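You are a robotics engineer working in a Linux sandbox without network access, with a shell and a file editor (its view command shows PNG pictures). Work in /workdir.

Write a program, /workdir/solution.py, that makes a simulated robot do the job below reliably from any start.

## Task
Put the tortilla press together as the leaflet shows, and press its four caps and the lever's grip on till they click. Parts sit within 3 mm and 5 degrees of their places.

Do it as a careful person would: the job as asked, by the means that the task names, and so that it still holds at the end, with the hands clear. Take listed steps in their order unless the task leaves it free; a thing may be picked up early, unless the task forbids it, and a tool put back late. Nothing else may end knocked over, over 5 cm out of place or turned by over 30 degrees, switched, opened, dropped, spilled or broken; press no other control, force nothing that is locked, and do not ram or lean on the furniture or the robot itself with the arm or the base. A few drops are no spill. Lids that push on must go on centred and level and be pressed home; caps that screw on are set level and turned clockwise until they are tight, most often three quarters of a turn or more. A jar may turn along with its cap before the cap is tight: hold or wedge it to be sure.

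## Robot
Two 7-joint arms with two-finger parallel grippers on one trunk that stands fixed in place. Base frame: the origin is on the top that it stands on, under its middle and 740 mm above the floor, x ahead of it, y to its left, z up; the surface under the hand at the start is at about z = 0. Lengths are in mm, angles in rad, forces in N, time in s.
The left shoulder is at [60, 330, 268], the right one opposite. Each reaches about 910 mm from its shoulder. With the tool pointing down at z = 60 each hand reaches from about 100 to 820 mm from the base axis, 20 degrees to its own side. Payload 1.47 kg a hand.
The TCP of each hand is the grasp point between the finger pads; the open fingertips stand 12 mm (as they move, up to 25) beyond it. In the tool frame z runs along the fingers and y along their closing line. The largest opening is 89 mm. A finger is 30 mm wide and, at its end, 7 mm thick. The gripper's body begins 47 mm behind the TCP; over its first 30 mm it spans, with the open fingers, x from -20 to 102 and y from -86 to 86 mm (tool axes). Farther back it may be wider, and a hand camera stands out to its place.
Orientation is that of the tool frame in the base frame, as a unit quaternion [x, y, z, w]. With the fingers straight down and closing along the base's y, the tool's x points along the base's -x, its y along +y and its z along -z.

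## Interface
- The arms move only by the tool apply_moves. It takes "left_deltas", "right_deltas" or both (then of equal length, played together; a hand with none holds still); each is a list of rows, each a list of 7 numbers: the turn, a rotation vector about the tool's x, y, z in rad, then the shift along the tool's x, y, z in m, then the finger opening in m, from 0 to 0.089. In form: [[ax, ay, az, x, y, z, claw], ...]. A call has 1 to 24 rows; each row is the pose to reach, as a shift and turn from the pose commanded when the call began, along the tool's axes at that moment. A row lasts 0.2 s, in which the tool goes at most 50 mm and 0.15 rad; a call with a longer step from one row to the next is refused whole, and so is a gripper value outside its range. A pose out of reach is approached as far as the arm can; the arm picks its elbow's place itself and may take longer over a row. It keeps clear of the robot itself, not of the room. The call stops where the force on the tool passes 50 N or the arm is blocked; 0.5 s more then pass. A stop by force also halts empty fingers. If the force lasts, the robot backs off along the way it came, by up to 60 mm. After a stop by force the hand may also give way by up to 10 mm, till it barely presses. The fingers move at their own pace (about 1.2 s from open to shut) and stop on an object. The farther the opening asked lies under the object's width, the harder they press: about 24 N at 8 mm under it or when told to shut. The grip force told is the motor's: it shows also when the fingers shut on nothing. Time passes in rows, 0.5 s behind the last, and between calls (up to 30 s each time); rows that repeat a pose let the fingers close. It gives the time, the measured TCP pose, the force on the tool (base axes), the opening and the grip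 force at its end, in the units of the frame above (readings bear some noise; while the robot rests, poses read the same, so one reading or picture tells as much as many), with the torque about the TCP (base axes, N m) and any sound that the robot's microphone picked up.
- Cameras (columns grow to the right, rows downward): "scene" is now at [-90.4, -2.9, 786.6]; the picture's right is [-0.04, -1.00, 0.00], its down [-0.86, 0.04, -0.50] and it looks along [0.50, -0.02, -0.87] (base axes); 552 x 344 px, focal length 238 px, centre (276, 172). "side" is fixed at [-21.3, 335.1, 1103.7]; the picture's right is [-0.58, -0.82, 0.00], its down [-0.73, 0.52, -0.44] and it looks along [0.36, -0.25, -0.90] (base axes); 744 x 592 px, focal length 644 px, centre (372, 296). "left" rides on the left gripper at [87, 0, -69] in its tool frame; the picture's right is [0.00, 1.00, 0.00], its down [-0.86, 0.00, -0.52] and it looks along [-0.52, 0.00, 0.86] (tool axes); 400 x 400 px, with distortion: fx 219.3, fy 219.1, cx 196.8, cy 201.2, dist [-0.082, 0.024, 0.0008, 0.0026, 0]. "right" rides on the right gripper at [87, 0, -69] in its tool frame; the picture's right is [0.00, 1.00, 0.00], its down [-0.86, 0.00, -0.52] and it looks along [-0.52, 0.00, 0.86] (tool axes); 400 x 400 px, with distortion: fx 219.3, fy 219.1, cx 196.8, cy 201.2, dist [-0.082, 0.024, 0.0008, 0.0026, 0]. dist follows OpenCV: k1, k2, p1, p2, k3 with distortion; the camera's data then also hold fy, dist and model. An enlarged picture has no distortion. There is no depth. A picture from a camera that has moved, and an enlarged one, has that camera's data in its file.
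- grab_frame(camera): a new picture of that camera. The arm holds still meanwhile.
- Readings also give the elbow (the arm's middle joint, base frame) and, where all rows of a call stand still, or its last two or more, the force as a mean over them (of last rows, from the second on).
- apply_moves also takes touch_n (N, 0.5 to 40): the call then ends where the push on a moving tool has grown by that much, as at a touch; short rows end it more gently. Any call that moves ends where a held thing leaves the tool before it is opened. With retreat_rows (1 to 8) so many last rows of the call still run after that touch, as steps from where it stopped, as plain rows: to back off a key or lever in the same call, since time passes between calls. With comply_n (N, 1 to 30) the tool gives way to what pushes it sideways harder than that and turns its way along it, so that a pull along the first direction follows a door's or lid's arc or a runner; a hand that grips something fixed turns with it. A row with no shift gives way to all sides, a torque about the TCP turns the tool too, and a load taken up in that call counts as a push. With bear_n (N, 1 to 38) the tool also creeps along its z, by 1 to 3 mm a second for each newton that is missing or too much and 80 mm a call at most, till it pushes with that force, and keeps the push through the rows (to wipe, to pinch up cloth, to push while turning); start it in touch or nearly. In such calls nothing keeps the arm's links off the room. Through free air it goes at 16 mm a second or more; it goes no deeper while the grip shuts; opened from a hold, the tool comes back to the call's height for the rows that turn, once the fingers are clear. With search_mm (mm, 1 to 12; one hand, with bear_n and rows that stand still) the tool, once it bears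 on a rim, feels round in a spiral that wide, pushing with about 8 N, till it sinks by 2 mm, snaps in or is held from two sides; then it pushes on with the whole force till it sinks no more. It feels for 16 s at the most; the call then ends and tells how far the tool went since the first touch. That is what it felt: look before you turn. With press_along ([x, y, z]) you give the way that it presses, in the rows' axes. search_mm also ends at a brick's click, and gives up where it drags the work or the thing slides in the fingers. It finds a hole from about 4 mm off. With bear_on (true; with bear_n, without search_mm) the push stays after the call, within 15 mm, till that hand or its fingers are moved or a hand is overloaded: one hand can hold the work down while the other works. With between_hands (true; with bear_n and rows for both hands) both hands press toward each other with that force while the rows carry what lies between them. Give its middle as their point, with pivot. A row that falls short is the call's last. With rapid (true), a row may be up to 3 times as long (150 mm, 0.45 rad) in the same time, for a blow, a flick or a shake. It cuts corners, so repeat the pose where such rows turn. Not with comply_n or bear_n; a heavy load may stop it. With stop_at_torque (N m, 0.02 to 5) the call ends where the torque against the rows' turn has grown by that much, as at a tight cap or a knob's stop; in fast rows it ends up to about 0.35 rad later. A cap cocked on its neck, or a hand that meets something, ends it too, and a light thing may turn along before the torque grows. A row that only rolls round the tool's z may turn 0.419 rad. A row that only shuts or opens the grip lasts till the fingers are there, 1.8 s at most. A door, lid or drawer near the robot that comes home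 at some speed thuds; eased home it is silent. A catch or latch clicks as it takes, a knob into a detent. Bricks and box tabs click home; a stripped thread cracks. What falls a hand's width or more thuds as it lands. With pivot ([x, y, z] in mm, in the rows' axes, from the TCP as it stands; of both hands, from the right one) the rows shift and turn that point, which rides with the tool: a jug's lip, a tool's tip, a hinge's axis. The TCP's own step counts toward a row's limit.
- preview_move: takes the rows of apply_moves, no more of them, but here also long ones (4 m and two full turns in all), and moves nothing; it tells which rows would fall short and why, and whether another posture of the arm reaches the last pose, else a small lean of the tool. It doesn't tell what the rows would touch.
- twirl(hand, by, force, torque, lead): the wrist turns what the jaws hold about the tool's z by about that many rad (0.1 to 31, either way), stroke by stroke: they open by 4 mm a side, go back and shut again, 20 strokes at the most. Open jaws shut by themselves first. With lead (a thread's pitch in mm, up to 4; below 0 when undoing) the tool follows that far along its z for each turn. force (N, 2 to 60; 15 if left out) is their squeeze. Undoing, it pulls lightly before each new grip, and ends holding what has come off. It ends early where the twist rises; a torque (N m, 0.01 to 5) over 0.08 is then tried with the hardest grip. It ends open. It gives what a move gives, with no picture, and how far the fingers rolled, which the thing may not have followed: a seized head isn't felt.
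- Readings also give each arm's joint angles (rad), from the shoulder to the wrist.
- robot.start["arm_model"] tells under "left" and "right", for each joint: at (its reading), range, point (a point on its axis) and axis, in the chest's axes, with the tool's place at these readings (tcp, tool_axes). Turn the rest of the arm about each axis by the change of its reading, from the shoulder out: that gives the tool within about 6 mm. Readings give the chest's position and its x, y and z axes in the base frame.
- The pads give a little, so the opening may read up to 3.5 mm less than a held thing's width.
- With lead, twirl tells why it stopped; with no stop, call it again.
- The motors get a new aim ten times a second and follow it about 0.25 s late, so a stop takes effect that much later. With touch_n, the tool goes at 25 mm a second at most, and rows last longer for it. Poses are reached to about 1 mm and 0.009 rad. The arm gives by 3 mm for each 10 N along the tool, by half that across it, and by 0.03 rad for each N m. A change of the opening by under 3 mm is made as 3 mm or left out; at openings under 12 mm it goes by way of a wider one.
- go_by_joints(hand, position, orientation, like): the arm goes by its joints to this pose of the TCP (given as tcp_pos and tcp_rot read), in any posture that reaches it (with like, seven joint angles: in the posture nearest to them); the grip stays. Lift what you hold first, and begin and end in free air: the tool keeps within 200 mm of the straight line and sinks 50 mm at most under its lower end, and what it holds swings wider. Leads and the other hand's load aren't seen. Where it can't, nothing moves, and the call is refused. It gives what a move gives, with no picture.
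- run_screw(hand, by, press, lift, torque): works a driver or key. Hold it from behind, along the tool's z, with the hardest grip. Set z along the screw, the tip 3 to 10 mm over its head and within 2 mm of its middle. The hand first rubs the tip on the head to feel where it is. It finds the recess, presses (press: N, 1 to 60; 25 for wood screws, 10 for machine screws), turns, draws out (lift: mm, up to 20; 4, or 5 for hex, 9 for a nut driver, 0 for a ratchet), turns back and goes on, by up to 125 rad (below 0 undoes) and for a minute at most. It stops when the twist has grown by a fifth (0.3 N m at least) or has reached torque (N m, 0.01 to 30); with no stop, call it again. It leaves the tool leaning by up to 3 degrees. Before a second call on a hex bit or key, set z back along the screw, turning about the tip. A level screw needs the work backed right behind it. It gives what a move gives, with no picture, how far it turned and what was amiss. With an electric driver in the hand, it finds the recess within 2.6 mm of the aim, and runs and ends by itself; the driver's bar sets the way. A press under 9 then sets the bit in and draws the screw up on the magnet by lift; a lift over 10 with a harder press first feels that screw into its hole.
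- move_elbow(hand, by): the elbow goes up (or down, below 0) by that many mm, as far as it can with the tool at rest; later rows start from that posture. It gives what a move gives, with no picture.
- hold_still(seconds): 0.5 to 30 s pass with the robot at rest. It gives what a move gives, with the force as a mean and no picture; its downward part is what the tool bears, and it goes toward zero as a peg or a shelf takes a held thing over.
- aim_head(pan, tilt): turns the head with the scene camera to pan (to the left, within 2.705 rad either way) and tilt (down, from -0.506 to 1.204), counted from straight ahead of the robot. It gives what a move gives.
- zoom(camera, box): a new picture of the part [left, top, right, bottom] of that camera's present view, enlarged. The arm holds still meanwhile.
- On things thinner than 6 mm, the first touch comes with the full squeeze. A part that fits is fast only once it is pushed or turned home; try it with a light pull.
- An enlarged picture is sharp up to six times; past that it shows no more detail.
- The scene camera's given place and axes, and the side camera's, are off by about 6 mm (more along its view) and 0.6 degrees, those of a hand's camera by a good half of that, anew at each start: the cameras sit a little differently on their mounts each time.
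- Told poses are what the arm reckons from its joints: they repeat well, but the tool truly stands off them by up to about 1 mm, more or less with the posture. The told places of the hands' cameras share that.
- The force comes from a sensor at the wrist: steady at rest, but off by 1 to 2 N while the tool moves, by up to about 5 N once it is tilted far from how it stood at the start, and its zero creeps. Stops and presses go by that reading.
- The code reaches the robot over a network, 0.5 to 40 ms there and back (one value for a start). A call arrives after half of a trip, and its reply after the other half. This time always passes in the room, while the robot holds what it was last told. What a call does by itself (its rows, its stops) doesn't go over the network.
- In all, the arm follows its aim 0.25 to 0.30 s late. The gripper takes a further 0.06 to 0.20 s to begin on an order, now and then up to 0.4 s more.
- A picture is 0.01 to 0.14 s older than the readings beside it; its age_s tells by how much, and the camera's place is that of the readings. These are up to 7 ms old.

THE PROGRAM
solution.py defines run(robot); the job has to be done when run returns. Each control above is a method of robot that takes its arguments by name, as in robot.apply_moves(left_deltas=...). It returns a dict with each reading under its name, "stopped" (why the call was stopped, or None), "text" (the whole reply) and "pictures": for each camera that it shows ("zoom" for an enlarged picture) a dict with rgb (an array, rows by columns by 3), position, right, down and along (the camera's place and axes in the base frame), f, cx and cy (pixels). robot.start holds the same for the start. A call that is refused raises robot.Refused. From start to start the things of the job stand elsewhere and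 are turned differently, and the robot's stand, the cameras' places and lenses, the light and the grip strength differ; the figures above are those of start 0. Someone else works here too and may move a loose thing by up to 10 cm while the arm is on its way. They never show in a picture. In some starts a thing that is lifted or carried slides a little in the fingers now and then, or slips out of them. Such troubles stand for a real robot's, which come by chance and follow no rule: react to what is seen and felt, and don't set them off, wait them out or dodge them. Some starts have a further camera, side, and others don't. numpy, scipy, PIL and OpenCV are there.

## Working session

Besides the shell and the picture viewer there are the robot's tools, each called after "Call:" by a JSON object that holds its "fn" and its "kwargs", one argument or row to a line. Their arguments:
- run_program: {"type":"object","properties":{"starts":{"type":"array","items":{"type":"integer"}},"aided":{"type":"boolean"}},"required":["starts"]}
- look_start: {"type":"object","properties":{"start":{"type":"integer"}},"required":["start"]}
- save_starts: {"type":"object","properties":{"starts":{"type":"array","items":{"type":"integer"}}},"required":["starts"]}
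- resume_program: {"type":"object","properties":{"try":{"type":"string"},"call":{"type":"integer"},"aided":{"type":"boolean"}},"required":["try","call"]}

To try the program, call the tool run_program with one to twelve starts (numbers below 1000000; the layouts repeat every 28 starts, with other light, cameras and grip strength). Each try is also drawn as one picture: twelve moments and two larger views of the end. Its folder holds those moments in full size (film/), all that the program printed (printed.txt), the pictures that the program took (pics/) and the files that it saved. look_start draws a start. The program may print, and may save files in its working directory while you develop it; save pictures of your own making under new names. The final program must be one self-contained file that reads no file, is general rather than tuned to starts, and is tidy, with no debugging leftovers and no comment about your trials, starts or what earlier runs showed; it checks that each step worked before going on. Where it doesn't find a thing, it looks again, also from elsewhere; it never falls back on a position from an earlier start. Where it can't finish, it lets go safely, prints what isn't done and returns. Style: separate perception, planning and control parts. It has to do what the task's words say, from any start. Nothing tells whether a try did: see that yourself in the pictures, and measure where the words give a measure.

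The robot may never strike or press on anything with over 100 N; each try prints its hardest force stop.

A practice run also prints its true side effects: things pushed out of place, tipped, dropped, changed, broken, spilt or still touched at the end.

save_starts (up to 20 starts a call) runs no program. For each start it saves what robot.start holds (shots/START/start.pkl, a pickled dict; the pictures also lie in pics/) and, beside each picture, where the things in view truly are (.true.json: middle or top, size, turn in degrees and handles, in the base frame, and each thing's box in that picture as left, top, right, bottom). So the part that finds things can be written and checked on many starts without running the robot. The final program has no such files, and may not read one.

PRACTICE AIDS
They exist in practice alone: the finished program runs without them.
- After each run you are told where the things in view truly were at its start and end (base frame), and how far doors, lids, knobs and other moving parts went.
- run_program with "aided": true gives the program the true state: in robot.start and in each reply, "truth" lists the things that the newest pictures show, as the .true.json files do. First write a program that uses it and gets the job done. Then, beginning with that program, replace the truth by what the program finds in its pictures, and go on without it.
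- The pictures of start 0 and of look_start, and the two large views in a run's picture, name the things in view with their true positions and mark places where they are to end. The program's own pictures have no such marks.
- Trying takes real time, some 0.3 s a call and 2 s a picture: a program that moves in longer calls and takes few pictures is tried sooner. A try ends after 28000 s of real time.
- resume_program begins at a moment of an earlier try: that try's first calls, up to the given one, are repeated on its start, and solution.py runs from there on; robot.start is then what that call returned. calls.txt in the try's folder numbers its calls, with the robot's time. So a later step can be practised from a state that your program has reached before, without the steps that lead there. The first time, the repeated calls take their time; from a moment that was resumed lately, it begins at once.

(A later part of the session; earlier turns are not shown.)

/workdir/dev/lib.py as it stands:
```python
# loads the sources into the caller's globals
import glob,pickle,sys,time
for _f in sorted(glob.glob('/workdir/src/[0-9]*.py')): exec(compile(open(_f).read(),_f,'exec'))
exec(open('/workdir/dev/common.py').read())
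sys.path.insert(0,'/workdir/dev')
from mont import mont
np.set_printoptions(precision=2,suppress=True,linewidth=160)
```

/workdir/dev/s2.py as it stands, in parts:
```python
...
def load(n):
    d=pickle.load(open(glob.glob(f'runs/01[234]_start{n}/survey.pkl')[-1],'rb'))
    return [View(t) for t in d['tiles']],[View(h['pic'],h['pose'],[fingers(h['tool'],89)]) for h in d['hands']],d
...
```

View /workdir/runs/038_start205/film.png

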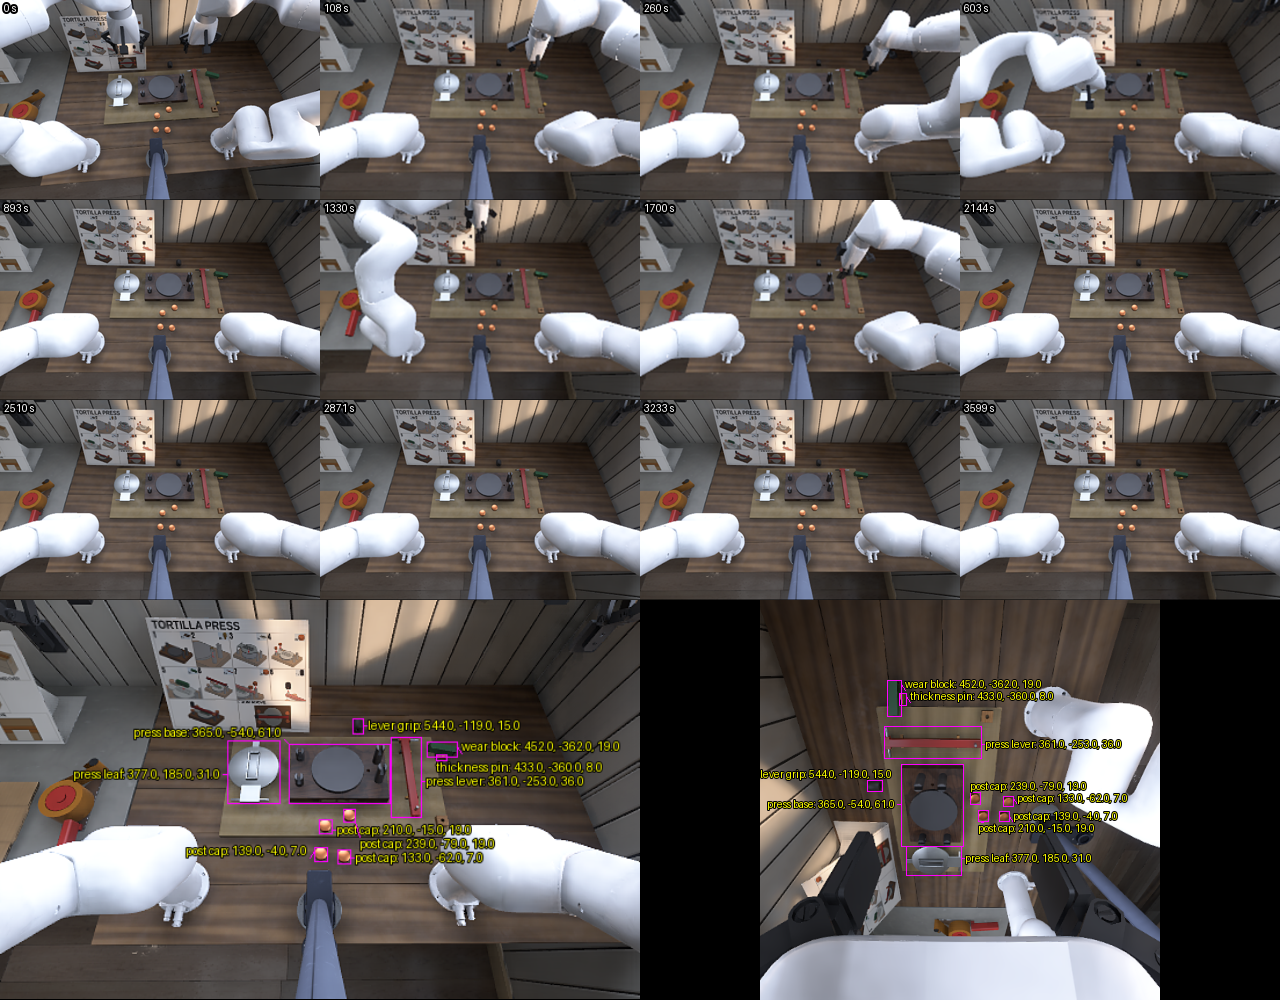

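View /workdir/runs/038_start210/film.png

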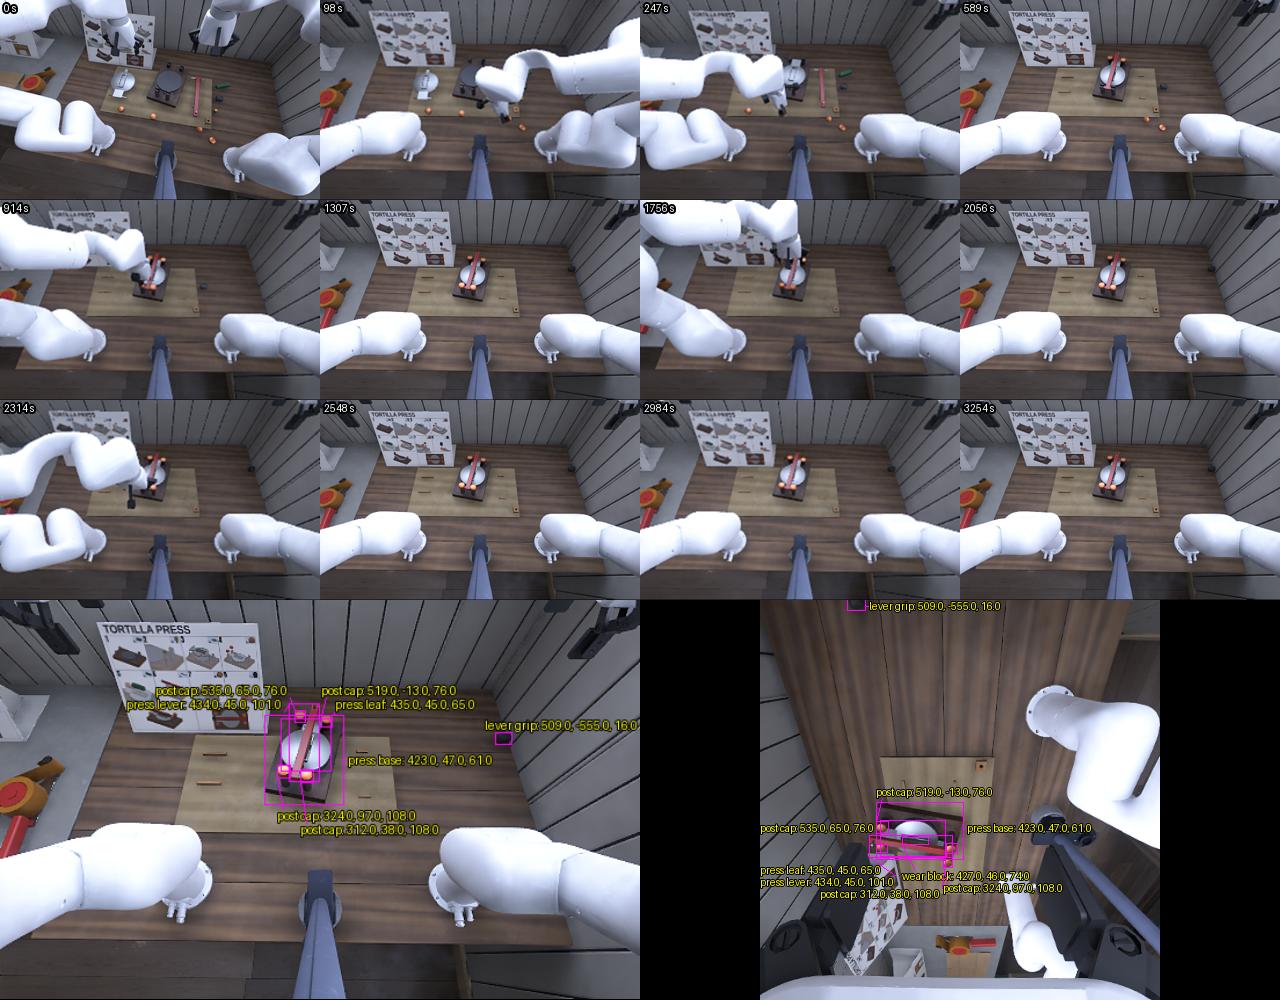

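```bash
cd /workdir; python - <<'E'
import json,glob,re
import numpy as np
for r,t0,t1 in (('038_start205',85,330),('038_start210',860,1330)):
    calls=[l.split() for l in open(f'runs/{r}/calls.txt')]
    z=[c for c in calls if len(c)>3 and c[3]=='zoom']
    pics=sorted(glob.glob(f'runs/{r}/pics/*_zoom.json'),key=lambda f:int(re.findall(r'/(\d+)_',f)[-1]))
    print(r,len(z),len(pics))
    for c,p in zip(z,pics):
        if t0<float(c[1])<t1:
            d=json.load(open(p))
            if d['position'][2]>700: continue
            e,a=np.array(d['position']),np.array(d['along'])
            print(c[0],c[1],p.split('/')[-1][:-10],e.round(),(e-a*(e[2]-15)/a[2]).round()[:2],round(d['f']))
E
cat dev/mont.py | head -30
```

```text
038_start205 590 590
59 92.1 071 [378. 306. 302.] [378. 112.] 426
62 95.5 074 [550. 285. 251.] [287. 135.] 547
66 104.1 079 [ 360. -375.  314.] [ 360. -174.] 380
69 109.3 083 [ 361. -131.  314.] [ 360. -332.] 386
72 115.0 087 [ 255. -268.  195.] [ 256. -390.] 978
75 118.4 090 [ 370. -282.  161.] [ 207. -376.] 1104
78 125.6 094 [614. -78. 208.] [ 499. -144.] 840
81 128.3 097 [541.  18. 174.] [ 540. -185.] 792
84 134.2 101 [ 403. -119.  173.] [ 606. -119.] 840
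87 139.3 104 [ 625. -119.  209.] [ 495. -120.] 808
91 148.6 109 [ 375. -280.  164.] [ 210. -376.] 1079
97 153.9 116 [ 329. -388.  196.] [ 221. -327.] 1080
105 163.7 125 [ 320. -410.  170.] [ 252. -342.] 1281
128 197.4 151 [ 245. -445.  195.] [ 245. -323.] 914
131 200.6 154 [ 359. -431.  161.] [ 195. -336.] 956
137 207.9 161 [ 362. -434.  156.] [ 205. -343.] 956
143 212.7 167 [ 317. -328.  190.] [ 214. -387.] 1026
151 226.2 176 [ 198. -499.   91.] [ 259. -337.] 1275
172 260.4 200 [ 427. -438.  195.] [ 427. -316.] 914
178 265.4 206 [ 541. -424.  162.] [ 378. -329.] 955
181 270.7 209 [ 416. -439.  196.] [ 309. -377.] 1077
184 273.2 212 [ 347. -531.  163.] [ 347. -340.] 977
187 278.1 216 [ 364. -216.  224.] [364. -74.] 979
190 281.7 219 [ 443. -136.  224.] [ 302. -136.] 978
193 285.8 222 [ 346. -245.  286.] [ 109. -380.] 309
198 294.1 228 [278. 507. 288.] [140. 270.] 309
202 299.7 232 [ 246. -267.  286.] [109. -30.] 312
206 305.3 236 [247. 268. 287.] [111.  29.] 309
210 310.6 241 [ 499. -177.  335.] [499. -26.] 358
214 316.9 245 [598. -58. 287.] [461. 181.] 307
218 323.1 249 [ 439. -417.  335.] [ 439. -265.] 358
222 328.1 254 [420. 523. 288.] [421. 250.] 304
038_start210 494 494
488 861.6 538 [204. -97. 160.] [ 111. -258.] 875
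494 867.5 545 [ 273. -214.  160.] [  85. -216.] 806
502 882.8 553 [ 181. -109.  129.] [ 134. -218.] 1175
513 898.6 564 [428.  77. 198.] [240. 114.] 452
535 931.9 587 [406.  98. 296.] [215.  98.] 792
538 936.0 590 [323.  14. 296.] [321. 204.] 792
542 947.2 594 [ 378. -333.  209.] [ 378. -202.] 780
545 951.3 597 [ 501. -318.  173.] [ 324. -216.] 793
548 958.8 600 [ 379. -107.  173.] [ 379. -309.] 793
551 963.9 604 [ 379. -388.  174.] [ 378. -185.] 793
559 976.6 612 [ 376. -384.  103.] [ 379. -223.] 1033
581 1012.0 634 [191. 603. 210.] [191. 471.] 723
584 1015.3 637 [313. 587. 175.] [136. 485.] 791
587 1020.7 640 [266. 547. 210.] [152. 481.] 791
590 1024.0 643 [192. 645. 175.] [193. 440.] 723
593 1029.4 646 [ 70. 574. 174.] [247. 473.] 792
596 1033.7 649 [333. 503. 174.] [127. 504.] 761
601 1044.6 654 [ 404. -284.  221.] [ 403. -145.] 795
604 1048.5 657 [ 525. -270.  186.] [ 336. -160.] 876
607 1054.1 660 [403. -58. 185.] [ 404. -276.] 808
610 1059.2 664 [ 404. -340.  185.] [ 403. -120.] 808
614 1067.5 668 [542. 108. 310.] [542. -91.] 778
617 1072.2 671 [616. -20. 310.] [442.  80.] 841
620 1078.8 674 [542. 164. 274.] [ 542. -167.] 776
623 1084.4 677 [ 542. -118.  273.] [541. 216.] 776
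627 1094.4 681 [ 348. -437.  287.] [ 109. -298.] 295
631 1101.8 685 [276. 508. 287.] [139. 270.] 300
635 1107.6 689 [344. -99. 288.] [  69. -100.] 283
639 1113.8 694 [246. 267. 288.] [109.  31.] 300
643 1119.6 698 [ 500. -177.  338.] [500. -25.] 345
647 1126.3 702 [586. 110. 337.] [435. 110.] 312
650 1130.7 705 [478. 390. 176.] [580. 212.] 776
653 1137.3 708 [426. 198. 175.] [604. 301.] 791
656 1141.2 711 [426. 198. 175.] [604. 301.] 791
659 1145.2 714 [608. 166. 284.] [515. 324.] 1075
663 1155.1 718 [ 441. -417.  338.] [ 440. -264.] 345
667 1160.7 722 [419. 418. 338.] [420. 266.] 336
671 1166.3 726 [ 374. -156.  338.] [297. -23.] 305
675 1172.8 731 [329. 294. 288.] [330.  21.] 293
679 1180.4 735 [ 348. -244.  288.] [ 108. -380.] 300
683 1188.3 739 [348. 243. 288.] [109. 380.] 291
687 1195.6 743 [248.  68. 288.] [ 109. -170.] 304
690 1199.6 746 [190.  -0. 185.] [-29.  -0.] 794
693 1202.6 749 [170. -70. 185.] [-18.  38.] 878
697 1212.2 753 [134. 186. 238.] [-12. -64.] 1132
700 1224.6 756 [230.  18. 239.] [-58.  17.] 1047
704 1232.5 760 [205.  -1. 274.] [-126.    0.] 725
707 1235.3 764 [186.  70. 274.] [-101.  -97.] 778
710 1239.3 767 [205.  -0. 274.] [-127.   -1.] 725
713 1242.8 770 [167. -59. 382.] [-51.  66.] 1104
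717 1251.1 774 [317.   4. 289.] [ 79. 139.] 291
721 1257.9 778 [214. -29. 245.] [-82. -30.] 1077
724 1260.7 781 [188.  68. 245.] [-68. -80.] 1135
727 1266.9 784 [596.  79. 288.] [ 460. -158.] 304
730 1271.3 787 [600.  14. 252.] [461. -67.] 793
733 1276.2 790 [ 570. -104.  251.] [490.  35.] 779
736 1297.7 793 [ 588. -133.  226.] [452. 101.] 876
739 1301.4 797 [592.  32. 261.] [446. -52.] 859
751 1316.2 809 [192. 607. 211.] [191. 476.] 724
754 1319.5 812 [313. 592. 175.] [135. 489.] 805
757 1325.9 815 [106. 521. 211.] [239. 522.] 763
import cv2,numpy as np,sys
def mont(files,out,cols=4,rot=False,scale=1.0,gamma=1.0):
    ims=[]
    for f in files:
        im=cv2.imread(f) if isinstance(f,str) else f
        if im is None: continue
        if rot: im=cv2.rotate(im,cv2.ROTATE_180)
        if gamma!=1: im=(255*(im/255.)**gamma).astype(np.uint8)
        if scale!=1: im=cv2.resize(im,None,fx=scale,fy=scale,interpolation=cv2.INTER_CUBIC if scale>1 else cv2.INTER_AREA)
        ims.append(im)
    h=max(i.shape[0] for i in ims); w=max(i.shape[1] for i in ims)
    rows=(len(ims)+cols-1)//cols
    o=np.zeros((rows*h,cols*w,3),np.uint8)
    for k,im in enumerate(ims):
        o[k//cols*h:k//cols*h+im.shape[0],k%cols*w:k%cols*w+im.shape[1]]=im
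    cv2.imwrite(out,o)
if __name__=='__main__':
    import argparse
    a=argparse.ArgumentParser(); a.add_argument('f',nargs='+'); a.add_argument('-o',default='/workdir/dev/v.png'); a.add_argument('-c',type=int,default=4); a.add_argument('-r',action='store_true'); a.add_argument('-s',type=float,default=1); a.add_argument('-g',type=float,default=1)
    a=a.parse_args(); mont(a.f,a.o,a.c,a.r,a.s,a.g)
```

```bash
cd /workdir && P=runs/038_start205/pics; python dev/mont.py -r -c 5 -s 0.6 -g 0.7 -o dev/v.png $P/{087,116,125,151,154,167,176,200,206,209}_zoom.png; P=runs/038_start210/pics; python dev/mont.py -r -c 5 -s 0.6 -g 0.7 -o dev/v2.png $P/{594,597,600,604,612}_zoom.png; sed -n '150,172p' runs/038_start205/calls.txt | tr '\n' ';'; echo; sed -n '558,582p' runs/038_start210/calls.txt | tr '\n' ';'; ls runs/038_start210/pics | sed -n '/^61[0-9]\|^62[0-9]\|^63[0-3]/p' | tr '\n' ' '
```

```text
150 226.2 s hold_still;151 226.2 s zoom;152 228.2 s apply_moves;153 230.4 s apply_moves;154 231.7 s apply_moves;155 233.3 s apply_moves;156 235.0 s apply_moves;157 238.5 s go_by_joints;158 239.7 s apply_moves;159 241.2 s apply_moves;160 246.0 s go_by_joints;161 247.1 s aim_head;162 247.1 s grab_frame;163 247.2 s zoom;164 247.2 s zoom;165 247.3 s zoom;166 247.3 s zoom;167 247.4 s zoom;168 247.5 s zoom;169 256.9 s apply_moves;170 259.3 s go_by_joints;171 260.3 s hold_still;172 260.4 s zoom;
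558 976.4 s hold_still;559 976.6 s zoom;560 979.0 s apply_moves;561 981.3 s apply_moves;562 982.9 s apply_moves;563 984.5 s apply_moves;564 986.7 s apply_moves;565 992.0 s go_by_joints;566 992.1 s preview_move;567 993.4 s apply_moves;568 994.8 s apply_moves;569 996.5 s apply_moves;570 1002.5 s go_by_joints;571 1003.7 s aim_head;572 1003.8 s grab_frame;573 1004.1 s zoom;574 1004.4 s zoom;575 1004.8 s zoom;576 1005.1 s zoom;577 1005.5 s zoom;578 1005.8 s zoom;579 1010.6 s go_by_joints;580 1011.8 s hold_still;581 1012.0 s zoom;582 1014.0 s go_by_joints;612_zoom.json 612_zoom.png 625_scene.json 625_scene.png 626_zoom.json 626_zoom.png 627_zoom.json 627_zoom.png 628_zoom.json 628_zoom.png 629_zoom.json 629_zoom.png 630_zoom.json 630_zoom.png 631_zoom.json 631_zoom.png 
```

View /workdir/dev/v.png

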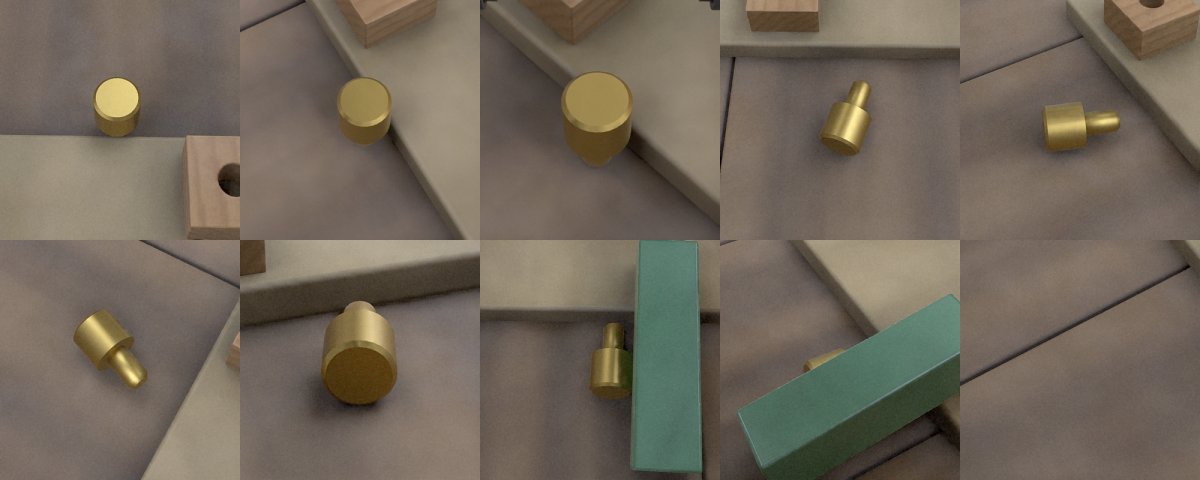

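View /workdir/dev/v2.png

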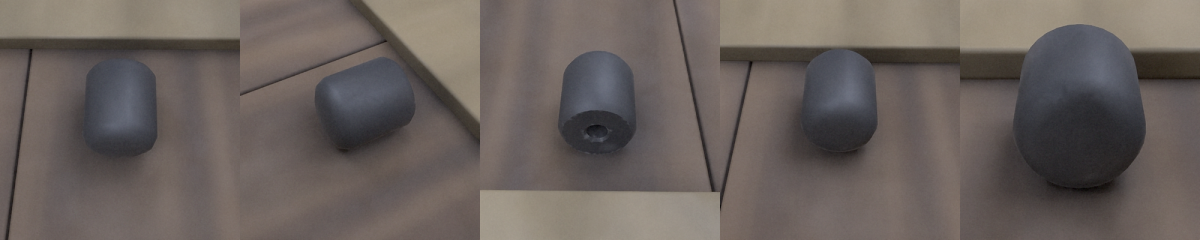

